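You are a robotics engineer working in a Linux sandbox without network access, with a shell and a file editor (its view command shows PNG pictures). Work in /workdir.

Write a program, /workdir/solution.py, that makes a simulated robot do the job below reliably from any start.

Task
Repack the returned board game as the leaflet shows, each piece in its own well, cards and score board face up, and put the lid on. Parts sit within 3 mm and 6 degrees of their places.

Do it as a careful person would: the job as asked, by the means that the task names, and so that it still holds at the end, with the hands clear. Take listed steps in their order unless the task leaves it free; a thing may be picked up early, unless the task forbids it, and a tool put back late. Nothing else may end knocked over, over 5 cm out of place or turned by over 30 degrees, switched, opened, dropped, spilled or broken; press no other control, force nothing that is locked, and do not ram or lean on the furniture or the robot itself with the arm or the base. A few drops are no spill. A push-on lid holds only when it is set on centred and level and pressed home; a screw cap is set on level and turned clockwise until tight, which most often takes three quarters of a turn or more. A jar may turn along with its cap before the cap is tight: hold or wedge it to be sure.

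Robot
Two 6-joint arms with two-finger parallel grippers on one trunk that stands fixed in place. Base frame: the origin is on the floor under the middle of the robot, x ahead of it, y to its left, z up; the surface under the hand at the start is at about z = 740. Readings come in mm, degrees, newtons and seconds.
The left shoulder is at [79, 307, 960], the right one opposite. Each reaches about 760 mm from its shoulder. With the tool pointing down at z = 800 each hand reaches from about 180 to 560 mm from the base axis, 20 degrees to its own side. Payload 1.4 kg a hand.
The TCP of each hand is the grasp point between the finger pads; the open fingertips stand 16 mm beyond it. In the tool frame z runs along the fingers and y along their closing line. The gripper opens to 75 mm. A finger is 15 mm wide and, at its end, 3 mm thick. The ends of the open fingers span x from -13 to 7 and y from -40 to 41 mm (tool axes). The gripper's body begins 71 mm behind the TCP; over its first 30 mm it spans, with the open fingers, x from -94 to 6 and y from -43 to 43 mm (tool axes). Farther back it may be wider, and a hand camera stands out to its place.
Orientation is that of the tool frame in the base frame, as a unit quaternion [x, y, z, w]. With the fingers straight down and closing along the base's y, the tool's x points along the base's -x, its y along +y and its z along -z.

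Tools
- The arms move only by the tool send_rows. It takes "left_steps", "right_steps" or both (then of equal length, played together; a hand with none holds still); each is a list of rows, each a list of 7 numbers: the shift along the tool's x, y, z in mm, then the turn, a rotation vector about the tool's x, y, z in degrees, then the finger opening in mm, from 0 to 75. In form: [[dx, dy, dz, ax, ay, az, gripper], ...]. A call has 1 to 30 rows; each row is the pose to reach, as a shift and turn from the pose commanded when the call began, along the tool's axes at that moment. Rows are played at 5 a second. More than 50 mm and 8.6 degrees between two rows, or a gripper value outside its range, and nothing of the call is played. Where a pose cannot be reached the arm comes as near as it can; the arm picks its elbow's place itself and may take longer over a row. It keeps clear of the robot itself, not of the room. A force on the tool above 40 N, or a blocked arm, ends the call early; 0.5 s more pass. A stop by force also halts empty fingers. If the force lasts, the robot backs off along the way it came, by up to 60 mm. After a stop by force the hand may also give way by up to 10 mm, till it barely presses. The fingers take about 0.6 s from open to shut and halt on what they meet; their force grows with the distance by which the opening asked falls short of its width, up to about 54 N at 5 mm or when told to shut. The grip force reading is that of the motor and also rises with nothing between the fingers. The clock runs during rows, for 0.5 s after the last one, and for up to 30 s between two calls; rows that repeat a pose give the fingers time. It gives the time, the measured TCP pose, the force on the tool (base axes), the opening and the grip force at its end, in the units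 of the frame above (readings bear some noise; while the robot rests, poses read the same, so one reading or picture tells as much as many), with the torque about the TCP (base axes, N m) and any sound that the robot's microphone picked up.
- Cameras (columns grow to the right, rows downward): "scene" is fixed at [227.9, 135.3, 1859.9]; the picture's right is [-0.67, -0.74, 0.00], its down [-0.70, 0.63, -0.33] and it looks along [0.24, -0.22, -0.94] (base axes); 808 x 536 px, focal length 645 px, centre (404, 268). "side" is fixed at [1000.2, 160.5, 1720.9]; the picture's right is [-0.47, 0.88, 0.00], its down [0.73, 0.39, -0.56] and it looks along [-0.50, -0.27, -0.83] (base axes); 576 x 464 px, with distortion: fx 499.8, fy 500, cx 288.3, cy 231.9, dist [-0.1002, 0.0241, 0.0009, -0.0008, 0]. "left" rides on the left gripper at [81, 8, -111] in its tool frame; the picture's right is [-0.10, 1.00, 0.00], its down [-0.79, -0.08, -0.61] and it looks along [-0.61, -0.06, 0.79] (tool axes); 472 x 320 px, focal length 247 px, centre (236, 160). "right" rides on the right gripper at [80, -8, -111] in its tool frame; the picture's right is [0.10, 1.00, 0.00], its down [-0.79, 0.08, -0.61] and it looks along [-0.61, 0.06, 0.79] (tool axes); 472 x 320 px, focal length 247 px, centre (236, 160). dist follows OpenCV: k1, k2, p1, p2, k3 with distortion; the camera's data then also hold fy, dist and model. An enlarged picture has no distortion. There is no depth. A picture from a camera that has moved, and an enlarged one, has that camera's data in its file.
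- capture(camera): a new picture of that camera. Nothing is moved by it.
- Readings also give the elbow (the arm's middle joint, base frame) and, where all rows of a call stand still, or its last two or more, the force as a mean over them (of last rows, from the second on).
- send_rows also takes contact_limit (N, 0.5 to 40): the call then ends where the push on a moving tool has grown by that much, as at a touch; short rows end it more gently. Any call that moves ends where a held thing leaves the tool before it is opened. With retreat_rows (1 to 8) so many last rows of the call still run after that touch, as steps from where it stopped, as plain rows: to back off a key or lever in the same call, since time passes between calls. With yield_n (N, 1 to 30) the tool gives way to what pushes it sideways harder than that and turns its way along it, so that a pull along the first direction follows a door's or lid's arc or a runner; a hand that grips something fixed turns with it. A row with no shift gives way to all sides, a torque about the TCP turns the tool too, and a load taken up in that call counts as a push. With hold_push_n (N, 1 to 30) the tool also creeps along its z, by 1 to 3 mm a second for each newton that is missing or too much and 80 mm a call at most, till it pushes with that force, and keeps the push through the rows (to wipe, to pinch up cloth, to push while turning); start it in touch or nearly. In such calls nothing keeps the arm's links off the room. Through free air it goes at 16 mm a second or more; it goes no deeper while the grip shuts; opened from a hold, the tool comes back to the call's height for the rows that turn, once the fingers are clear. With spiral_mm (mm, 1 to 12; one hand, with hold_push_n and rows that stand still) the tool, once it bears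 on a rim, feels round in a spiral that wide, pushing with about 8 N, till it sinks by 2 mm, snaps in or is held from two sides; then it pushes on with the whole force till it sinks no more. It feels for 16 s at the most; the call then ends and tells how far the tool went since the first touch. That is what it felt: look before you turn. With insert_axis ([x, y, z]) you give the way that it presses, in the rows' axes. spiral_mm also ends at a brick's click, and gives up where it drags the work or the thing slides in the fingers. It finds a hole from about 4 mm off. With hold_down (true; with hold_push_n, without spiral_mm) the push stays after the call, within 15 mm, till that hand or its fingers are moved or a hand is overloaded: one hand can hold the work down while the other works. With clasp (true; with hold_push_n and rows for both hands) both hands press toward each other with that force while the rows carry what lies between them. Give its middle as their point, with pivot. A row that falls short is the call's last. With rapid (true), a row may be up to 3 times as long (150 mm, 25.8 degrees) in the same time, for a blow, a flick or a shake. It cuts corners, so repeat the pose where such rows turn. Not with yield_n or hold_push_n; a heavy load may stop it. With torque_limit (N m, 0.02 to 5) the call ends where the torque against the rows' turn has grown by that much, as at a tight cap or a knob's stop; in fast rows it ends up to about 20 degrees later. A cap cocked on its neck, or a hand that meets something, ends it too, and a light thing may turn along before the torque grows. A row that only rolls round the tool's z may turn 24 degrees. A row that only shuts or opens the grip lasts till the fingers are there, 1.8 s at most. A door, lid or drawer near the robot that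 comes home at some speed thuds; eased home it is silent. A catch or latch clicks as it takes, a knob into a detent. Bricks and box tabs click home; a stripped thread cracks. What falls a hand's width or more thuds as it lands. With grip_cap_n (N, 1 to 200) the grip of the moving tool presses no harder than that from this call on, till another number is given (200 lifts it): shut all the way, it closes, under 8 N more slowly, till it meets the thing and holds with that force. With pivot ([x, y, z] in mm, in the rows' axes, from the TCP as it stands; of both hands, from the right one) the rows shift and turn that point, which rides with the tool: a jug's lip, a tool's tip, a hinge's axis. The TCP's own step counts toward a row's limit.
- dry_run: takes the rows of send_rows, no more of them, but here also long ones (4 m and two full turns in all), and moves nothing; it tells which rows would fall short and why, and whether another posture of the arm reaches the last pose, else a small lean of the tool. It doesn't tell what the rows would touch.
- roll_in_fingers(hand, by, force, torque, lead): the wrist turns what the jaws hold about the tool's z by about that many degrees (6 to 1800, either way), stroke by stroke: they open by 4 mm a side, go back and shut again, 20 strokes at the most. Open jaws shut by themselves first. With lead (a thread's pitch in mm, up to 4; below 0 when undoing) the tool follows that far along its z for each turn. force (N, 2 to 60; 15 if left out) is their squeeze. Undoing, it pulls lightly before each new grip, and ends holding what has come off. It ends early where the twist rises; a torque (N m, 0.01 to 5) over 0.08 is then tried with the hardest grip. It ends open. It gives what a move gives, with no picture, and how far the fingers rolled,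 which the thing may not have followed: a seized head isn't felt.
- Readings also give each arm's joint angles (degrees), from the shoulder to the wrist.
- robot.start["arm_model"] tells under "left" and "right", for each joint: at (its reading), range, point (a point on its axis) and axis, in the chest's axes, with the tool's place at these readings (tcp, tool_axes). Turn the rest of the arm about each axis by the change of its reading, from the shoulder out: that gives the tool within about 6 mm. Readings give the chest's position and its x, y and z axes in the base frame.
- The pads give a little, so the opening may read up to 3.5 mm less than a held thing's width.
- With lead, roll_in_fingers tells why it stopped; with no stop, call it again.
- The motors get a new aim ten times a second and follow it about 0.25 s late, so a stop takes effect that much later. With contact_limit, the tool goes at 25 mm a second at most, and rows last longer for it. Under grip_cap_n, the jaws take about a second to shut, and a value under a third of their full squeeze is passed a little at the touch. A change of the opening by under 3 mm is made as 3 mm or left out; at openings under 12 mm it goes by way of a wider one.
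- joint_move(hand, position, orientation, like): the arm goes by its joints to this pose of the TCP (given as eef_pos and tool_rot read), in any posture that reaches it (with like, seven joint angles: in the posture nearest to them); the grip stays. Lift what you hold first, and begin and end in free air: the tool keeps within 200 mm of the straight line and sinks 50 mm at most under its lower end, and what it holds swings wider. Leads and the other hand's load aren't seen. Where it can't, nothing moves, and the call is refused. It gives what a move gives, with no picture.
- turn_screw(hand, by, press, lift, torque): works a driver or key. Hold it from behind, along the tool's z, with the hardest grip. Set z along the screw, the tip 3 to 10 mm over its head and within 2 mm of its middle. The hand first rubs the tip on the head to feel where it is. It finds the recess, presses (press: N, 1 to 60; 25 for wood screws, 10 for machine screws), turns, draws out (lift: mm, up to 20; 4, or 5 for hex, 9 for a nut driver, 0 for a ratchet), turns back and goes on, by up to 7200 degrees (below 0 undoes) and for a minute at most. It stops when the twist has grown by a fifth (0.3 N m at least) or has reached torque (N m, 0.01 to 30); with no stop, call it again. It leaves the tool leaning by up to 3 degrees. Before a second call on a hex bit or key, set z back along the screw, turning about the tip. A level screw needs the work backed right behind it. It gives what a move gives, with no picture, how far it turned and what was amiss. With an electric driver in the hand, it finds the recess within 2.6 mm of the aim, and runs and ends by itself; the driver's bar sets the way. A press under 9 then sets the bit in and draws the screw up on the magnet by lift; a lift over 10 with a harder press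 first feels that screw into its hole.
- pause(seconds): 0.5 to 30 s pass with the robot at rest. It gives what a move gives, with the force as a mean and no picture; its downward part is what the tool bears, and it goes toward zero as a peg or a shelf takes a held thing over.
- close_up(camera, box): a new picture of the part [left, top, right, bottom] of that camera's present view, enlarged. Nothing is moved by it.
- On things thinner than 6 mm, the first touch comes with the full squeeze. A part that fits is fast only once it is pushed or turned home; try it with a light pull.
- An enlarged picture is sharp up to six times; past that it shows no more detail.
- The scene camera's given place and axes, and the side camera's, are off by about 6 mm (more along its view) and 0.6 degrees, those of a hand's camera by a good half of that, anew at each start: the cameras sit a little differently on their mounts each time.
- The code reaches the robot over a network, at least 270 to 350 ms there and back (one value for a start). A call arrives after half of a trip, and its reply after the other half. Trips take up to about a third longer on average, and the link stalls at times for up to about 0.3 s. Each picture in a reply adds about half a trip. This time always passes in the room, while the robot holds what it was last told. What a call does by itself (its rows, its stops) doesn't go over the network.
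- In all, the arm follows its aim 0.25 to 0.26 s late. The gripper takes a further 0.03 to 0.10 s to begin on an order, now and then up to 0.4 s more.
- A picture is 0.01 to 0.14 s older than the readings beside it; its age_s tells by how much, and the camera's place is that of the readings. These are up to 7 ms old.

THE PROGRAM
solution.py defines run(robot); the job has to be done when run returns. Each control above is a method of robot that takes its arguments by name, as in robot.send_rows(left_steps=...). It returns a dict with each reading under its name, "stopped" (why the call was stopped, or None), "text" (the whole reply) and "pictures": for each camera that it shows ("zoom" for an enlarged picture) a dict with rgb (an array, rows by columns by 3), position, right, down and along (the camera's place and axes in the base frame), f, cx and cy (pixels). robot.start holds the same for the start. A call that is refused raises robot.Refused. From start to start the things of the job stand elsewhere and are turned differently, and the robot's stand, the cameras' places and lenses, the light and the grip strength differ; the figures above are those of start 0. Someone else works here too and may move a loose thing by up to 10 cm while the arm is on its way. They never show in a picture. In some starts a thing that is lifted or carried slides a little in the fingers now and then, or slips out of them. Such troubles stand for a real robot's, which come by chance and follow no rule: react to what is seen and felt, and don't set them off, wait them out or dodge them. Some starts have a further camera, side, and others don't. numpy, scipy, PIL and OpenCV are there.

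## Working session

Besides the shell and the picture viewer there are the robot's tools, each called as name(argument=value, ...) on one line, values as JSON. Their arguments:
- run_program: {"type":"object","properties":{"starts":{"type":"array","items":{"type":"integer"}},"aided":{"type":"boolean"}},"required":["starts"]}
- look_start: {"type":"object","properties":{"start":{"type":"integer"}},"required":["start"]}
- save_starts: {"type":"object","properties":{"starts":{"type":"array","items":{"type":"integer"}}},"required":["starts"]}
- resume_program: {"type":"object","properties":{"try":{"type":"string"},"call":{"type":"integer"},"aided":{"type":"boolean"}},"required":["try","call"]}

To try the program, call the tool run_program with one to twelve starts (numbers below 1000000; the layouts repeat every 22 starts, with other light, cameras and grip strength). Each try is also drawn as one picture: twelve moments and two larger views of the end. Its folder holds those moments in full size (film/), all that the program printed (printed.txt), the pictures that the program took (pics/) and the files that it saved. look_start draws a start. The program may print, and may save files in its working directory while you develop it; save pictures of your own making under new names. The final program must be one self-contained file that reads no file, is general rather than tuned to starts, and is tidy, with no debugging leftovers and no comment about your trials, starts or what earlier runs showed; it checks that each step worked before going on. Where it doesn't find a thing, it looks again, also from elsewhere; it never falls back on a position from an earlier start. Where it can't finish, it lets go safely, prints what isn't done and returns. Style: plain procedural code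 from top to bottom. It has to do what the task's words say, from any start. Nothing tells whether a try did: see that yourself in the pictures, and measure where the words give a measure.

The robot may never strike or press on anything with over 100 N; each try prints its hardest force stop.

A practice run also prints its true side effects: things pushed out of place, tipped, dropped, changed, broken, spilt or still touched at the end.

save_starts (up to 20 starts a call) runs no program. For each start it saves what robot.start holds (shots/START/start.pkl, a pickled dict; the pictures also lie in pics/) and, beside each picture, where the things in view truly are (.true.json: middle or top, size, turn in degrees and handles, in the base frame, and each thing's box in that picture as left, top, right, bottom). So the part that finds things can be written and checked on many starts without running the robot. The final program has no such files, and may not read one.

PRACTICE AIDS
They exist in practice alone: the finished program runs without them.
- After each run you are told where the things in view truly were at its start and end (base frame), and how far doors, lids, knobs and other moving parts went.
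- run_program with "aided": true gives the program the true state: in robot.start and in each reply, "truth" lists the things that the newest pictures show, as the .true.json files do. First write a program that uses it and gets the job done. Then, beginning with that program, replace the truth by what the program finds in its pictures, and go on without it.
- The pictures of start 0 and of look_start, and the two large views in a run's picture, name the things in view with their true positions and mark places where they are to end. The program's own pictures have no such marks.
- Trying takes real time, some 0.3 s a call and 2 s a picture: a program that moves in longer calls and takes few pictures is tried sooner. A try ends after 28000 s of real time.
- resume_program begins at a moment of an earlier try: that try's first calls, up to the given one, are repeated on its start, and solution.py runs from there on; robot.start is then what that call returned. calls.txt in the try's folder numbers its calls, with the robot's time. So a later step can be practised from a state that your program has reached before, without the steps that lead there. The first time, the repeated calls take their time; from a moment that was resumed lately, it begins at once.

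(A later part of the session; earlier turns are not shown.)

```bash
cd /workdir; cat src/p4_sight.py
```

```text
# ---------------------------------------------------------------- pictures

# Hue and its tolerance in degrees, and the saturations between which a colour comes to count.
COLOURS = {"red": (-10, 22, 0.2, 0.4), "orange": (-58, 16, 0.15, 0.35), "yellow": (-85, 13, 0.3, 0.55),
           "tan": (-68, 24, 0.1, 0.22), "green": (-147, 22, 0.4, 0.56), "teal": (160, 26, 0.15, 0.3),
           "blue": (136, 24, 0.2, 0.4), "purple": (61, 32, 0.07, 0.2)}
MAT_FROM_WHITE = np.array([-0.21, -0.16])
# How red, green and blue change outwards across each kind of edge of the box.
BOX_CUES = np.array([[0.5, 0.5, 0], [-0.8, 0, 0.3], [-0.8, 0, 0.3], [0.7, 0.3, -0.6], [0.7, 0.3, -0.8]])


def chroma(rgb):
    logs = np.log(rgb + 8)
    return logs[..., ::2] - logs[..., 1:2]


def likeness(view, rgb, colour):
    """How much each pixel looks like a colour, from 0 to 1."""
    from_mat = chroma(rgb) - view.tint
    tone = from_mat + MAT_FROM_WHITE
    saturation, level = norm(tone, axis=-1), rgb[..., 1] / view.level
    if colour == "mat":
        # Shade may make it yellower.
        return ramp(np.hypot(from_mat[..., 0], np.maximum(from_mat[..., 1], 0.55 * from_mat[..., 1])), 0.2, 0.11)
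    if colour == "mint":
        pale = ramp(norm(tone - 1.4 * MAT_FROM_WHITE, axis=-1), 0.26, 0.18) * ramp(level, 1.1, 1.22)
        return np.maximum(pale, likeness(view, rgb, "green"))
    if colour == "white":
        return ramp(saturation, 0.24, 0.16) * ramp(level, 1.05, 1.3)
    if colour == "grey":
        return ramp(saturation, 0.22, 0.14) * ramp(level, 0.2, 0.35)
    if colour == "dark":
        return ramp(saturation, 0.4, 0.25) * ramp(level, 0.75, 0.55) * ramp(norm(from_mat, axis=-1), 0.08, 0.16)
    hue, tolerance, faint, clear = COLOURS[colour]
    off = np.abs(wrapped(np.arctan2(tone[..., 1], tone[..., 0]) - hue * DEG)) / DEG
    return ramp(saturation, faint, clear) * ramp(off, 1.4 * tolerance, 0.8 * tolerance)


def plain_view(picture):
    rgb = cv2.GaussianBlur(np.asarray(picture["rgb"], np.float32), (0, 0), 0.7)
    return Record(rgb=rgb, f=picture["f"], centre=np.array([picture["cx"], picture["cy"]]),
                  size=np.array(rgb.shape[1::-1]), joints=None)


def usual_tint(picture):
    """The commonest tint on the table: that of the mat, with the camera's own cast."""
    view, grid = plain_view(picture), np.meshgrid(np.arange(250, 700, 8), np.arange(-500, 500, 8), [TABLE])
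    pixels = project(view, carry(inv(picture_pose(picture)), np.stack(grid, -1).reshape(-1, 3)))
    rgb = sample(view, pixels[None])[0]
    tones = chroma(rgb[in_sight(view, pixels, [], 1) & (rgb[:, 1] > 50)])
    alike = norm(tones[::20, None] - tones, axis=2) < 0.08
    return np.median(tones[alike[alike.sum(1).argmax()]], 0)


def new_view(w, camera, picture):
    """A picture with the tint and the brightness of the mat in it, against which all colours are judged."""
    view = plain_view(picture)
    view.camera = camera
    if camera in HANDS:
        _rest = w.arms[camera].resting_at  #DBG
        joints = joints_for(camera, tool_in_picture(w.arms[camera], picture))
        if _rest is not None: dbg("  creep", (tool_at(camera, joints)[:3, 3] - _rest), np.linalg.solve(w.arms[camera].sums[:, :6], w.arms[camera].sums[:, 6])[3:])  #DBG
        view.joints = joints if np.isfinite(joints).all() else w.arms[camera].joints
        note_joints(w, camera, view.joints)
    if camera not in w.casts:
        w.casts[camera] = usual_tint(w.robot.start["pictures"][camera])
    view.tint, view.level, spots = w.casts[camera], 125.0, view.rgb[::4, ::4]
    mat = spots[(likeness(view, spots, "mat") > 0.33) & (spots[..., 1] > 50)]
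    if mat.size > 0.15 * spots.size:
        w.tints[camera] = np.median(chroma(mat), 0), np.median(mat[:, 1])
    view.tint, view.level = w.tints.get(camera, (view.tint, view.level))
    return view


def take_view(w, camera):
    return new_view(w, camera, w.robot.capture(camera=camera)["pictures"][camera])


def project(view, points):
    """Pixels of points given in the camera's frame."""
    return view.centre + view.f * points[..., :2] / np.maximum(points[..., 2:], 5)


def take_close_view(w, camera, points, margin):
    """An enlarged picture of the points and a margin in mm around them."""
    first = w.robot.start["pictures"][camera]
    size = np.array(first["rgb"].shape[1::-1])
    local = carry(inv(camera_belief(w, camera)[0]), points)
    pixels = project(Record(f=first["f"], centre=np.array([first["cx"], first["cy"]])), local)
    low, high = np.clip(pixels.min(0), 0, size), np.clip(pixels.max(0), 0, size)
    share = max(1 / 6, ((high - low + 2 * margin * first["f"] / max(local[:, 2].mean(), 50)) / size).max())
    if share > 0.85:
        return take_view(w, camera)
    corner = np.clip((low + high - share * size) / 2, 0, size * (1 - share))
    reply = w.robot.close_up(camera=camera, box=np.r_[corner, corner + share * size].tolist())
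    return new_view(w, camera, reply["pictures"]["zoom"])


def view_of(w, camera, thing, margin=8.0):
    return take_close_view(w, camera, carry(pose_of(w, thing), np.vstack([p for p, _ in thing.parts])), margin)


def sample(view, pixels):
    flat = (pixels.reshape(len(pixels), -1, 2) - 0.5).astype(np.float32)
    rgb = cv2.remap(view.rgb, flat, None, cv2.INTER_LINEAR, borderMode=cv2.BORDER_REPLICATE)
    return rgb.reshape(pixels.shape[:-1] + (3,))


def hull(pixels):
    """The indices of the corners of a convex outline, and the outward normals of its sides."""
    order = cv2.convexHull(pixels.astype(np.float32), returnPoints=False).ravel()
    sides = np.roll(pixels[order], -1, 0) - pixels[order]
    return order, sides[:, ::-1] * (1, -1) / (norm(sides, axis=1)[:, None] + 1e-9)


def outside(pixels, outline):
    """How far pixels lie outside the convex outline of other pixels; below 0 inside it."""
    order, normals = hull(outline)
    return (pixels @ normals.T - (outline[order] * normals).sum(1)).max(-1)


def hand_outlines(w, view):
    """The outlines of the hands and arms that may hide something in a picture."""
    to_camera = inv(camera_belief(w, view.camera)[0])
    outlines = []
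    for hand, arm in w.arms.items():
        if hand == view.camera or not (arm.parked or view.camera in HANDS):
            pieces = hand_pieces(arm.width)
            if hand != view.camera:
                links = inv(tool_at(hand, arm.joints)) @ link_poses(hand, arm.joints)
                pieces += [block(140, 120, 220) + (-56, 0, -210), block(100, 40, 40) + (50, 0, -118),
                           carry(links[1], block(80, 100, 330) + (0, 0, 132)),
                           carry(links[2], block(320, 80, 90) + (122, 0, 50))]
            outlines += [project(view, carry(to_camera @ tool_pose(w, hand), piece)) for piece in pieces]
    return outlines


def in_sight(view, pixels, outlines, margin):
    free = ((pixels > margin) & (pixels < view.size - margin)).all(-1)
    for outline in outlines:
        free &= outside(pixels, outline) > margin
    return free


def solids_of(w, things):
    """The blocks that make up things, as pairs of a pose and half sizes."""
    return [(pose @ shift(*middle), half) for thing in things if thing.found
            for pose in [pose_of(w, thing)] for middle, half in thing.solids]


def blocked(points, eye, solids):
    """Which points are hidden from an eye by solids."""
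    hidden = np.zeros(len(points), bool)
    for pose, half in solids:
        local = carry(inv(pose), np.vstack([points, eye]))
        ray = local[-1] - local[:-1] + 1e-9
        a, b = (0.2 - half - local[:-1]) / ray, (half - 0.2 - local[:-1]) / ray
        enter, leave = np.minimum(a, b).max(1), np.maximum(a, b).min(1)
        hidden |= (leave > np.maximum(enter, 0)) & (enter < 1)
    return hidden


# ---------------------------------------------------------------- matching coloured shapes

def match(w, view, thing, poses, reach, facing=False, from_above=False, ground="mat"):
    """Slides a thing's coloured shape over a picture, level or facing the camera, by up to reach.

    The poses share one place. Gives the best few pairs of a score from 0 to 1 and a pose.
    """
    camera = camera_belief(w, view.camera)[0]
    plane = shift(*poses[0][:3, 3])
    if facing:
        plane[:3, :3] = camera[:3, :3]
    else:
        plane[2, 3] = extent(thing, poses[0])[1][2] - thing.size.min() / 5
    eye = np.array([0, 0, 1e5]) if from_above else (inv(plane) @ camera)[:3, 3]
    cell = np.sqrt(thing.size[:2].prod()) / (9 if from_above else 24)
    cell = min(cell, 6.0 if from_above else 2.5)
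    marks = [(points, colour) for points, colour in thing.marks if np.ptp(points[:, 0]) > 3 * cell]
    # Much else is grey, so a grey part tells only against the mat, and with the coloured part beside it.
    pale = any(colour == "grey" for _, colour in thing.parts)
    colours = [colour for colour in dict.fromkeys(colour for _, colour in thing.parts + marks)
               if colour and not (pale and colour == "grey" and ground != "mat")]
    shapes = []
    for pose in poses:
        parts = sorted(thing.parts, key=lambda part: -norm(carry(pose, part[0]).mean(0) - camera[:3, 3]))
        local = [(carry(inv(plane) @ pose, points), colour) for points, colour in parts + marks]
        shapes.append([((eye + (p - eye) * eye[2] / (eye[2] - p[:, 2:]))[:, :2] / cell, colour) for p, colour in local])
    gap, ring = (1.5, 3.5) if from_above else (1, 5)
    half = int(min(max(np.abs(p).max() for shape in shapes for p, _ in shape), 120) + ring + 1)
    moves = (np.broadcast_to(reach, 2) / cell).astype(int) + 1
    grid = np.meshgrid(*[np.arange(-half - m, half + m + 1) * cell for m in moves], [0.0])
    points = carry(inv(camera) @ plane, np.stack(grid, -1)[:, :, 0])
    pixels = project(view, points)
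    seen = in_sight(view, pixels, hand_outlines(w, view), 1) & (points[..., 2] > 20)
    if from_above:
        rgb = sample(view, pixels)
        view = Record(tint=view.tint, level=cv2.medianBlur(rgb[..., 1].astype(np.uint8), 41) + 1.0)
    else:
        blur = 0.4 * cell * view.f / norm(eye)
        rgb = sample(Record(rgb=cv2.GaussianBlur(view.rgb, (0, 0), blur)), pixels)
    glare = 0.5 * likeness(view, rgb, "white")
    layers = [likeness(view, rgb, colour) for colour in colours]
    backdrop = (1 - np.max(layers, 0)) * (likeness(view, rgb, "mat") if ground == "mat" else 1)
    layers = [np.maximum(layer, glare) for layer in layers]

    def total(layer, mask):
        return cv2.matchTemplate((layer * seen).astype(np.float32), mask.astype(np.float32), cv2.TM_CCORR)

    scores = []
    for shape in shapes:
        labels = np.zeros((2 * half + 1, 2 * half + 1), np.uint8)
        for outline, colour in shape:
            corners = cv2.convexHull(np.round((outline + half) * 16).astype(np.int32))
            if colour:
                cv2.fillConvexPoly(labels, corners, 1 + colours.index(colour) if colour in colours else 255, shift=4)
            else:
                labels[(cv2.fillConvexPoly(labels * 0, corners, 1, shift=4) > 0) & (labels == 0)] = 255
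        body = (labels > 0) & (labels < 255)
        distance = cv2.distanceTransform((labels == 0).astype(np.uint8), cv2.DIST_L2, 3)
        rim = (distance > gap) & (distance <= ring)
        inner = sum(total(layer, labels == 1 + k) for k, layer in enumerate(layers))
        if pale:
            area = np.maximum(total(1, labels == 1), 0.5 * np.sum(labels == 1))
            inner *= ramp((total(layers[0], labels == 1) + 2) / (area + 2), 0, 0.4)
        scores.append(inner / np.maximum(total(1, body), 0.4 * body.sum() + 1)
                      * total(backdrop, rim) / np.maximum(total(1, rim), 0.3 * rim.sum()))
    best, which = np.max(scores, 0), np.argmax(scores, 0)
    matches = []
    for _ in range(4):
        row, column = np.unravel_index(best.argmax(), best.shape)
        move = plane[:3, :2] @ (np.array([column, row]) - moves) * cell
        matches.append((float(best[row, column]), shift(*move) @ poses[which[row, column]]))
        cv2.circle(best, (int(column), int(row)), int(thing.size[:2].min() / cell), 0, -1)
    return matches


# ---------------------------------------------------------------- fitting edges

def shows_top(view, pose, pixels_per_mm=2):
    """Whether a picture shows the print on a thing's top clearly."""
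    distance = norm(pose[:3, 3])
    return view.f > pixels_per_mm * distance and -pose[:3, 2] @ pose[:3, 3] > 0.45 * distance


def outline_points(view, thing, pose):
    """Points on a thing's outline in its own frame, their outward normals in the picture, and their parts."""
    outlines = [project(view, carry(pose, points)) for points, _ in thing.parts + thing.lines]
    sharp = shows_top(view, pose, 2 if thing.size.max() < 100 else 0.8)
    if thing.die:
        # Glare may wash the pips out.
        rgb = sample(view, project(view, carry(pose, BETWEEN_PIPS))[None])
        sharp = sharp and (likeness(view, rgb, "red") + likeness(view, rgb, "mat")).mean() > 0.3
    spacing = max(2.0, 0.06 * np.sqrt(thing.size[:2].prod()) * view.f / max(norm(pose[:3, 3]), 120) / 2)
    found = []
    for k, ((points, colour), outline) in enumerate(zip(thing.parts + thing.lines * int(sharp), outlines)):
        if colour is None:
            continue
        order, normals = hull(outline)
        ahead = np.roll(order, -1)
        ends = np.r_[0, np.cumsum(norm(outline[ahead] - outline[order], axis=1))]
        places = np.interp(np.linspace(0, ends[-1], int(np.clip(ends[-1] / spacing, 8, 500)), endpoint=False) + 0.5,
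                           ends, np.arange(len(ends)))
        side = np.minimum(places.astype(int), len(order) - 1)
        samples = points[order[side]] + (places - side)[:, None] * (points[ahead[side]] - points[order[side]])
        pixels, keep = project(view, carry(pose, samples)), np.ones(len(samples), bool)
        if thing.die and thing.holder and len(thing.lines) > 3 and sharp:
            keep &= samples[:, 2] > 6
        for j, (other, other_colour) in enumerate(thing.parts):
            nearer = norm(carry(pose, other).mean(0)) < norm(carry(pose, points).mean(0))
            if j != k < len(thing.parts) and (nearer or other_colour == colour):
                keep &= outside(pixels, outlines[j]) > -0.3
        found.append((samples[keep], normals[side[keep]], np.full(keep.sum(), k)))
    return [np.concatenate(column) for column in zip(*found)]


def box_points(view, box, pose):
    """The same for the edges of the box that stand out from where it is seen, with their kinds."""
    eye, points, out, kinds = inv(pose)[:3, 3], box.edges[:, :3], box.edges[:, 3:], box.kinds
    facing = ((eye - points) * out).sum(1) > 0
    keep = np.where((kinds == 1) | (kinds == 3), ~facing, facing | (kinds == 0))
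    behind = points + (points - eye) * ((BOX_TOP - INSERT_TOP) / max(eye[2] - BOX_TOP, 1))
    keep &= (kinds != 2) | (np.abs(behind[:, :2]) < (BOX_X - 4, BOX_Y - 4)).all(1)
    keep &= ~blocked(points, eye, [(shift(*middle), half) for middle, half in box.solids])
    points, out = points[keep], out[keep]
    pixels = project(view, carry(pose, points))
    along = project(view, carry(pose, points + 0.5 * np.cross((0, 0, 1), out))) - pixels
    normals = along[:, ::-1] * (1, -1) / (norm(along, axis=1)[:, None] + 1e-9)
    normals *= np.sign(((project(view, carry(pose, points + 0.5 * out)) - pixels) * normals).sum(1))[:, None]
    return points, normals, kinds[keep]


def edge_offsets(view, thing, pixels, normals, kinds, reach):
    """How far along its normal each point's edge lies, and how clear that edge is, from 0 to 1."""
    places = np.arange(-reach - 3, reach + 3.01, 0.5)
    line = pixels[:, None] + places[:, None] * normals[:, None]
    across = (normals[:, ::-1] * (1, -1))[:, None]
    profile = sum(sample(view, line + k * across) for k in (-1, 0, 1)) / 3
    inner, outer = profile[:, 4:-8] + 12, profile[:, 8:-4] + 12
    change, places = 2 * (outer - inner) / (outer + inner), places[6:-6]
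    if thing.name == "box":
        strength = (change * BOX_CUES[kinds][:, None]).sum(-1)
    else:
        colours = np.array([colour for _, colour in thing.parts + thing.lines])[kinds]
        own, printed = np.zeros(profile.shape[:2]), colours == "white"
        for colour in set(colours):
            own[colours == colour] = likeness(view, profile[colours == colour], colour)
        for colour in {colour for _, colour in thing.marks} | ({"white"} if thing.name else set()):
            own = np.maximum(own, 0.6 * likeness(view, profile, colour))
        gate = np.clip(own[:, :-12] - own[:, 12:], 0, 1)
        strength = norm(change - 0.6 * change.mean(-1, keepdims=True), axis=-1) * (0.2 + 0.8 * gate)
        within, beyond = inner.min(-1), outer.min(-1)
        whiteness = ramp(within / inner.max(-1), 0.35, 0.6)
        strength[printed] = (2 * (within - beyond) / (within + beyond) * whiteness)[printed]
    rows = np.arange(len(pixels))
    rank = np.minimum(strength, 0.3 + 0.2 * strength) * np.exp(-0.5 * (places / reach) ** 2)
    at = np.clip(rank.argmax(1), 1, len(places) - 2)
    clear = ramp(strength[rows, at], 0.04, 0.18)
    slope = ((outer - inner) * (change / (outer + inner))[rows, at][:, None]).sum(-1)
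    for _ in range(4):
        at = np.clip(at - 1 + np.argmax([slope[rows, at + k] for k in (-1, 0, 1)], 0), 1, len(places) - 2)
    before, peak, after = (slope[rows, at + k] for k in (-1, 0, 1))
    crest = np.clip(0.5 * (before - after) / np.minimum(before - 2 * peak + after, -1e-9), -1, 1)
    return places[at] + 0.5 * crest, clear


def fit(w, view, thing, start=None, reach=2.5, need=0.45, surprise=np.inf):
    """Fits a thing's edges to a picture, looking up to reach mm aside, and gives the share that fits.

    The filter learns from it if that share is as large as needed. A fit that lies more spreads from what
    was expected than the surprise allows counts as none. The thing's support is the number of points that fit.
    """
    camera, by_camera = camera_belief(w, view.camera)
    world, by_thing = belief(w, thing.name, thing.holder)
    expected = inv(camera) @ world
    slope = by_thing - adjoint(inv(expected)) @ by_camera
    prior = slope @ w.cov @ slope.T + np.diag(spread(0.08, 0.05) ** 2)
    pose = expected if start is None else inv(camera) @ start
    scale = view.f / max(norm(pose[:3, 3]), 120)
    outlines = hand_outlines(w, view) if thing.name else []
    solids = solids_of(w, [other for other in w.things if other is not thing and thing.name])
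    tolerance, stride = max(1.0, 0.3 * scale), max(1.0, scale / 4)
    for pixels_aside in np.geomspace(max(reach * scale, 4), max(0.6 * scale, 2.5), 5):
        points, normals, kinds = (box_points if thing.name == "box" else outline_points)(view, thing, pose)
        local = carry(pose, points)
        pixels = project(view, local)
        keep = in_sight(view, pixels, outlines, max(3, scale)) & (local[:, 2] > 20)
        keep &= ~blocked(carry(camera, local), camera[:3, 3], solids)
        if thing.name == "lid":
            # Its lower edge does not show against the walls of the box, which have the same colour.
            walls = solids_of(w, [w.box])[1:]
            keep &= (points[:, 2] > 1 - LID_SIZE[2] / 2) | ~blocked(carry(camera, 2 * local), camera[:3, 3], walls)
        if keep.sum() < 12:
            thing.support = 0
            return 0.0
        points, normals, pixels, kinds = points[keep], normals[keep], pixels[keep], kinds[keep]
        offsets, clear = edge_offsets(view, thing, pixels, normals * stride, kinds, pixels_aside / stride)
        targets, bias = (pixels * normals).sum(1) + offsets * stride, 0
        for _ in range(3):
            local = carry(pose, points)
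            errors = targets - (project(view, local) * normals).sum(1)
            pull = np.c_[normals, -(normals * local[:, :2]).sum(1) / local[:, 2]] * view.f / local[:, 2:] @ pose[:3, :3]
            rows = np.c_[pull, np.cross(points, pull)]
            weights = clear / (1 + (4 * (errors - bias) / pixels_aside) ** 2)
            weights = weights * min(1, 40 / len(points)) / (0.4 * tolerance) ** 2
            # Glare and blur shift all edges of one kind alike, so such a shift says little about the pose.
            members = (kinds[:, None] == np.arange(kinds.max() + 1)) * weights[:, None]
            means = (members / (members.sum(0) + (0.4 * tolerance) ** -2)).T
            bias, telling = (means @ errors)[kinds], (rows - (means @ rows)[kinds]).T * weights
            information, away = telling @ rows, as_step(inv(expected) @ pose)
            pose = pose @ as_pose(np.linalg.solve(information + inv(prior), telling @ errors - inv(prior) @ away))
    errors -= bias
    step = as_step(inv(expected) @ pose)
    thing.support = np.sum((np.abs(errors) < tolerance) & (clear > 0.3)) * (step @ inv(prior) @ step < surprise ** 2)
    share = thing.support / len(points)
    dbg_fit(w, view, thing, locals())  #DBG
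    if share >= need:
        learn(w, slope, prior, step, information)
    return share
```

```bash
cd /workdir; cat src/p5_motion.py src/p1_arm.py
```

```text
# ---------------------------------------------------------------- keeping clear

TABLE_SOLID = (shift(500, 0, TABLE - 100), np.array([2000.0, 2000, 100]))


def obstacles(w, but=()):
    things = [thing for thing in w.things if not thing.holder and not any(thing is other for other in but)]
    return [TABLE_SOLID] + solids_of(w, things) + ([w.leaflet] if w.leaflet else [])


def gaps(points, solid):
    """How far points lie outside a solid; below 0 inside it."""
    pose, half = solid
    beyond = np.abs((points - pose[:3, 3]) @ pose[:3, :3]) - half
    return norm(np.maximum(beyond, 0), axis=-1) + np.minimum(beyond.max(-1), 0)


def clearance(poses, balls, solids):
    """For each pose, the least gap between the balls that ride on it and the solids."""
    points = carry(poses, balls[:, :3])
    middle = points.reshape(-1, 3).mean(0)
    size = norm(points - middle, axis=-1).max() + 100
    least = np.full(points.shape[:-2], 50.0)
    for solid in solids:
        if gaps(middle, solid) < size:
            least = np.minimum(least, (gaps(points, solid) - balls[:, 3]).min(-1))
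    return least


def footprint(thing, spacing=8.0):
    """Points round the waist of a thing's bounding block, as balls of no size."""
    half, level = thing.size / 2, 10.0 if thing.name == "box" else 0.0
    xs, ys, zs = (np.linspace(-h, h, int(2 * h / spacing) + 2) for h in half)
    if thing.size[2] > thing.size[0]:
        return np.array([(x, y, z, 0) for x in xs[[0, -1]] for y in ys[[0, -1]] for z in zs])
    return np.array([(x, y, level, 0) for x in xs for y in ys if x in xs[[0, -1]] or y in ys[[0, -1]]])


def held_by(w, hand):
    return next((piece for piece in w.pieces if piece.holder == hand), None)


def carried_balls(w, hand):
    """The hand and what it holds."""
    balls, piece = hand_points(w.arms[hand].width), held_by(w, hand)
    if piece:
        corners = np.vstack([footprint(piece, 20)[:, :3], block(*piece.size)])
        balls = np.vstack([balls, np.c_[carry(w.value[piece.name], corners), np.zeros(len(corners))]])
    return balls


# ---------------------------------------------------------------- moving

SLACK = 2.5
FRICTION = np.array([0.08, 0.36, 0.2, 0.42, 0.45, 0.45]) * DEG
DROOP = np.array([0, -0.05, -0.06, 0.03, 0, 0]) * DEG


def true_joints(w, hand, tool):
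    return joints_for(hand, shift(*shoulder(hand)) @ inv(w.value[hand + " base"]) @ tool)


def strain(w, hand, tools, slack=0.0):
    """How awkward tool poses are for the arm: 0 if easy, inf if out of its reach."""
    joints = true_joints(w, hand, tools) - w.value[hand + " offset"]
    margin = np.nan_to_num(np.minimum(joints - JOINT_LOW, JOINT_HIGH - joints), nan=-1) / DEG
    room, spare = stand_gap(hand, tools), np.nan_to_num(spare_reach(joints))
    cost = (ramp(margin, EASY_MARGIN, 4) ** 2).sum(-1) + ramp(room, 35, 15) ** 2 + 2 * ramp(spare, 40, 10) ** 2
    cost += 4 * ramp(spare, 11, 0)
    return np.where((margin.min(-1) > 4 - slack) & (room > 15 - slack) & (spare > 11 - 3.5 * slack), cost, np.inf)


def joints_to_command(w, hand, tool):
    """The joint angles to ask for, so that the tool truly comes to a pose."""
    joints = true_joints(w, hand, tool)
    if not np.isfinite(joints).all():
        raise Trouble("a pose is out of the %s hand's reach" % hand)
    return joints - joint_error(w, hand, joints)


def note_reply(w, reply, at_rest=False):
    for hand, arm in w.arms.items():
        arm.resting_at = reply[hand + "_eef_pos"] if at_rest else None
        joints = joints_for(hand, read_pose(reply, hand))
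        note_joints(w, hand, joints if np.isfinite(joints).all() else arm.joints)
        arm.width = reply[hand + "_gripper_width"]
        arm.force = np.array(reply[hand + "_wrist_force"])  #DBG


def row_for(arm, pose):
    return (as_step(inv(arm.command) @ pose) / spread(1, 1)).tolist() + [arm.opening]


def play(w, paths, **options):
    """Leads one hand, or both together, through lists of joint angles."""
    if not all(((JOINT_LOW < path) & (path < JOINT_HIGH)).all() for path in map(np.array, paths.values())):
        raise Trouble("a way leads out of reach")
    for first in range(0, len(next(iter(paths.values()))), 30):
        ways = {hand: [tool_at(hand, joints) for joints in path[first:first + 30]] for hand, path in paths.items()}
        rows = {hand + "_steps": [row_for(w.arms[hand], pose) for pose in way] for hand, way in ways.items()}
        try:
            reply = w.robot.send_rows(**rows, **options)
        except w.robot.Refused as refusal:
            raise Trouble("a move was refused: %s" % refusal)
        note_reply(w, reply, all(len(way) > 1 and np.allclose(way[-2], way[-1]) for way in ways.values()))
        reason = reply["stopped"] or next((key for key in reply if "out of reach" in key), None)
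        # A call that ends early leaves both hands commanded to where they are.
        for hand in HANDS if reason else ways:
            w.arms[hand].command, w.arms[hand].parked = read_pose(reply, hand) if reason else ways[hand][-1], False
        dbg_play(w, paths, reply)  #DBG
        if reason:
            raise Trouble("a move ended early: %s" % reason)


def commanded_joints(w, hand):
    joints = joints_for(hand, w.arms[hand].command)
    return joints if np.isfinite(joints).all() else w.arms[hand].joints


def joint_way(hand, start, end, back=0.0):
    """Joint angles from start to end that ease in and out, with the shoulder drawn back on the way."""
    bow = np.array([0, -back, 0, 0, 0, 0])
    count = 1
    while True:
        share = np.linspace(0, 1, count + 1)[:, None]
        share = 0.5 * share + 0.25 * (1 - np.cos(np.pi * share))
        way = start + (end - start) * share + bow * np.sin(np.pi * share)
        poses = np.array([tool_at(hand, joints) for joints in way])
        steps = np.array([as_step(step) for step in inv(poses[:-1]) @ poses[1:]])
        excess = max(norm(steps[:, :3], axis=1).max() / 45, norm(steps[:, 3:], axis=1).max() / (8.2 * DEG))
        if excess <= 1:
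            return list(way[1:]), poses[1:]
        count = max(count + 1, int(count * excess))


def swing(w, hand, joints, hold=2):
    """Goes to joint angles through free air."""
    balls, solids = carried_balls(w, hand), obstacles(w)
    ways = []
    for back in np.array([0, 4, 8, 14, 22, 32]) * DEG:
        way, poses = joint_way(hand, commanded_joints(w, hand), joints, back)
        poses = np.array([w.arms[hand].command] + list(poses))
        spare = min(gap.min() - min(30, gap[0] - 3, gap[-1] - 3)
                    for gap in (clearance(poses, balls, solids), stand_gap(hand, poses)))
        ways.append((spare - 20 * back, way))
        if spare >= 0:
            break
    else:
        way = max(ways, key=lambda pair: pair[0])[1]
    play(w, {hand: way + way[-1:] * hold})


def travel(w, hand, tool, hold=2):
    swing(w, hand, joints_to_command(w, hand, tool), hold)


def slide(w, hand, tool, mm=15.0, hold=1):
    """Goes in a straight line to a pose."""
    start = commanded_joints(w, hand)
    start = w.value[hand + " base"] @ shift(*-shoulder(hand)) @ tool_at(hand, start + joint_error(w, hand, start))
    way = [joints_to_command(w, hand, pose) for pose in between(start, tool, mm, 5)]
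    play(w, {hand: way + way[-1:] * hold})


def lead(w, ways, hold=1, loaded=False):
    """Takes hands from where they truly are through poses, asking each joint for as much more as friction holds back.

    Loaded hands also keep the push that they have.
    """
    paths = {}
    for hand, way in ways.items():
        arm = w.arms[hand]
        moves = true_joints(w, hand, np.array(way)) - true_joints(w, hand, tool_pose(w, hand))
        going = np.clip((moves - np.vstack([np.zeros((4, 6)), moves])[:len(way)]) / (0.06 * DEG), -1, 1)
        extra = going * FRICTION + (1 - np.abs(going)) * arm.extra * loaded
        path = list((commanded_joints(w, hand) - arm.extra if loaded else arm.joints + DROOP) + moves + extra)
        paths[hand], arm.extra = path + path[-1:] * hold, np.nan_to_num(extra[-1])
    play(w, paths)


def correction(now, goal, degrees):
    """The move that takes one pose to another, less the turns about the base axes that are too small to make."""
    spin = Rotation.from_matrix(goal[:3, :3] @ now[:3, :3].T).as_rotvec()
    spin *= np.abs(spin) > np.asarray(degrees) * DEG
    return as_pose(np.r_[goal[:3, 3], spin]) @ shift(*-now[:3, 3])


def close_in(w, hand, rider, goal, mm, degrees, tries=3, pace=4.0):
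    """Steers a frame that rides on the tool to a goal, till the readings put it within mm on each axis."""
    for _ in range(tries):
        tool = tool_pose(w, hand)
        move = correction(tool @ rider, goal, degrees)
        if (np.abs((goal - tool @ rider)[:3, 3]) < mm).all() and np.allclose(move[:3, :3], np.eye(3)):
            return
        lead(w, {hand: between(tool, move @ tool, pace, 2)})


def set_fingers(w, hand, opening, hold=1, **options):
    w.arms[hand].opening = float(np.clip(opening, 0, 75))
    play(w, {hand: [commanded_joints(w, hand)] * (1 + hold)}, **options)


def rise(w, hand, height=95.0):
    """Lifts the hand until all that it carries is that high above the table, or as far as it reaches."""
    tool, balls = tool_pose(w, hand), carried_balls(w, hand)
    lack = TABLE + height - (carry(tool, balls[:, :3])[:, 2] - balls[:, 3]).min()
    for lift in np.arange(lack, 0, -10):
        for target in (raised(tool, lift), shift(-0.3 * lift, 0, lift) @ tool):
            if np.isfinite(strain(w, hand, target, SLACK)):
                return slide(w, hand, target, 22, 0)


def park(w, hand):
    """Swings an arm out of the way and out of the scene camera's view; what it holds stays over the mat."""
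    arm, pose = w.arms[hand], tool_at(hand, PARKED)
    if arm.parked:
        return
    if w.overview:
        rise(w, hand)
        if held_by(w, hand):
            return swing(w, hand, WAITING)
        swing(w, hand, PARKED, 0)
    try:
        note_reply(w, w.robot.joint_move(hand=hand, position=pose[:3, 3].tolist(),
                                         orientation=Rotation.from_matrix(pose[:3, :3]).as_quat().tolist()))
        arm.command = pose
    except w.robot.Refused:
        swing(w, hand, PARKED)
    arm.parked = True


def take_over(w, hand):
    park(w, other_hand(hand))
    rise(w, hand)


def viewpoints(w, hand, point, distances, leans=(0,), margin=35):
    """Tool poses from which the hand's camera sees a point, with their costs."""
    mount, away = w.value[hand], point - shoulder(hand)
    bearings = np.arctan2(away[1], away[0]) + np.arange(-90, 91, 15) * DEG
    tilts = np.array([-25, -12, 0, 12, 25, 38])
    axes = (turn(Z, bearings)[:, None, None] @ turn(Y, -tilts * DEG)[:, None] @ turn(X, np.array(leans) * DEG)
            @ DOWN).reshape(-1, 4, 4)
    tools = np.concatenate([shift(*point) @ axes @ shift(*-carry(mount, [(0, -0.17 * d, d)])[0]) for d in distances])
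    cost = strain(w, hand, tools) + (1 + (tools @ mount)[:, 2, 2]) * 2
    tools, cost = tools[np.isfinite(cost)], cost[np.isfinite(cost)]
    if len(tools):
        solids = obstacles(w)
        free = clearance(tools, carried_balls(w, hand)[::3], solids) > margin
        free &= ~blocked((tools @ mount)[:, :3, 3], point, [s for s in solids if gaps(point, s) > 1])
        tools, cost = tools[free], cost[free]
    return tools, cost


def go_and_see(w, hand, point, distances, like=None):
    """Takes the hand's camera to where it sees a point, if possible in a posture like a given one."""
    tools, cost = viewpoints(w, hand, point, distances)
    if not len(tools):
        return False
    like = w.arms[hand].joints if like is None else true_joints(w, hand, like)
    rise(w, hand, 60)
    travel(w, hand, tools[np.argmin(cost + norm(true_joints(w, hand, tools) - like, axis=1))], 3)
    return True


# ---------------------------------------------------------------- the arms

DOWN = np.diag([-1.0, 1, -1, 1])
UPPER_ARM, FOREARM, FOREARM_RISE, WRIST_LINK = 264.0, 245.0, 60.0, 74.0
WRIST_TO_TCP = np.array([-44.0, 0, -166.3])
JOINT_AXES = (Z, Y, Y, Y, X, Z)
JOINT_LOW = np.array([-148, -88, 10, -88, 2, -118]) * DEG
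JOINT_HIGH = np.array([173, 118, 175, 88, 178, 118]) * DEG
EASY_MARGIN = np.array([20, 15, 20, 15, 20, 20])
PARKED = np.array([-80, -5, 100, 85, 90, 0]) * DEG
WAITING = np.array([-25, 15, 108, 57, 90, 0]) * DEG
LINK_MASSES = ((1, (0, 0, 132), 1.24), (2, (120, 0, 55), 0.85), (3, (0, 0, -50), 0.46),
               (4, (0, 0, -20), 0.35), (5, (-5, 0, -70), 0.65))

# A finger in slices across the tool's z: z, least x, and thickness.
FINGER = np.array([(16, -4.5, 2.9), (0, -18.5, 5.4), (-12, -25.6, 7.4), (-39, -60, 17), (-52, -94, 23), (-70, -94, 23)])
FINGER_FRONT = 6.5
PAD = np.array([0.0, 0, 10])


def shoulder(hand):
    return np.array([60.0, 300 * HANDS[hand], 960])


def joint_signs(hand):
    return np.array([-HANDS[hand], 1, 1, 1, HANDS[hand], HANDS[hand]])


def link_poses(hand, joints):
    """The frames of the six joints and, last, of the tool."""
    angles = (joints - np.array([0, 0, 90, 90, 90, 0]) * DEG) * joint_signs(hand)
    links = (shoulder(hand), (20, 0, 0), (0, 0, UPPER_ARM), (FOREARM, 0, FOREARM_RISE), (0, 0, -WRIST_LINK), (0, 0, 0))
    poses = [np.eye(4)]
    for link, axis, angle in zip(links, JOINT_AXES, angles):
        poses.append(poses[-1] @ shift(*link) @ turn(axis, angle))
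    return poses[1:] + [poses[-1] @ shift(*WRIST_TO_TCP) @ DOWN]


def tool_at(hand, joints):
    return link_poses(hand, joints)[-1]


def joints_for(hand, tool):
    """The joint angles for a tool pose or a stack of them; nan where the arm is too short."""
    flange = tool @ DOWN
    wrist = tool[..., :3, 3] - flange[..., :3, :3] @ WRIST_TO_TCP - shoulder(hand)
    bearing = np.arctan2(wrist[..., 1], wrist[..., 0])
    local = turn(Z, -bearing) @ flange
    pitch = np.arctan2(local[..., 0, 2], local[..., 2, 2])
    lean = np.arcsin(np.clip(-local[..., 1, 2], -1, 1))
    roll = np.arctan2(local[..., 1, 0], local[..., 1, 1])
    out = np.hypot(wrist[..., 0], wrist[..., 1]) - 20 + WRIST_LINK * np.sin(pitch)
    up = wrist[..., 2] + WRIST_LINK * np.cos(pitch)
    forearm = np.hypot(FOREARM, FOREARM_RISE)
    cosine = (out ** 2 + up ** 2 - UPPER_ARM ** 2 - forearm ** 2) / (2 * UPPER_ARM * forearm)
    bend = np.arccos(np.where(np.abs(cosine) <= 1, cosine, np.nan))
    second = np.arctan2(out, up) - np.arctan2(forearm * np.sin(bend), UPPER_ARM + forearm * np.cos(bend))
    third = bend + np.arctan2(FOREARM_RISE, FOREARM)
    side = HANDS[hand]
    return np.stack([-side * bearing, second, third, pitch + np.pi - second - third,
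                     np.pi / 2 + side * lean, side * roll], -1)


def spare_reach(joints):
    """By how much more the arm could stretch."""
    bend = joints[..., 2] - np.arctan2(FOREARM_RISE, FOREARM)
    return (UPPER_ARM + np.hypot(FOREARM, FOREARM_RISE)) * (1 - np.cos(bend / 2))


def stand_gap(hand, tools):
    """How far tool poses are from those that the robot refuses as too near its own stand."""
    points = carry(tools, [(80, 0, -111), (-44, 0, -166), (-44, 0, -95), (0, 0, 0), (-80, 0, -60)])
    shelf = norm(np.maximum(points[..., ::2] - (182, 869), 0), axis=-1)
    foot = np.hypot(norm(points[..., :2] - shoulder(hand)[:2], axis=-1), np.maximum(points[..., 2] - 988, 0)) - 76
    return (np.minimum(shelf, foot) - (2, 11, 56, 9, 4)).min(-1)


def weight_torques(hand, joints):
    """What the arm's own weight puts on each joint, in N m."""
    poses = link_poses(hand, joints)
    torques = np.zeros(6)
    for link, point, mass in LINK_MASSES:
        middle = carry(poses[link], [point])[0]
        for j in range(link + 1):
            lever, axis = (middle - poses[j][:3, 3]) / 1000, poses[j][:3, JOINT_AXES[j]]
            torques[j] += 9.81 * mass * (axis[1] * lever[0] - axis[0] * lever[1])
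    return torques * joint_signs(hand)


def finger_piece(slices, side, opening):
    return np.array([(x, side * (opening / 2 + y), z)
                     for z, back, thick in slices for x in (back, FINGER_FRONT) for y in (0, thick)])


def hand_pieces(opening):
    """The hand as convex pieces, the two fingertips first."""
    fingers = [finger_piece(slices, side, opening) for slices in (FINGER[:3], FINGER[2:]) for side in (1, -1)]
    return fingers + [block(108, 124, 50) + (-46, 0, -87)]


def hand_points(opening):
    """Balls that cover the hand where it could touch something: rows of x, y, z and radius."""
    heights = np.r_[16:-32:-3.0, -32:-53:-4.0]
    slices = FINGER[[0, 3, 4]]
    back, thick = (np.interp(-heights, -slices[:, 0], slices[:, k]) for k in (1, 2))
    balls = [(x, side * (opening / 2 + y), z, 0) for z, b, t in zip(heights, back, thick)
             for side in (1, -1) for x in (b, FINGER_FRONT) for y in (0, t)]
    balls += [(x, side * (opening / 2 + y), z, 0) for side in (1, -1)
              for x, y, z in ((1, 1, 16), (-76, 0, -46), (-76, 20, -46), (-94, 0, -52), (-94, 23, -52))]
    balls += [(x, y, -80, 10) for x in (-88, -58, -30, 0) for y in (-52, -26, 0, 26, 52)]
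    balls += [(80, 0, -113, 16), (50, 0, -122, 12), (20, 0, -130, 12), (-44, 0, -130, 50), (-44, 0, -185, 45)]
    return np.array(balls)
```

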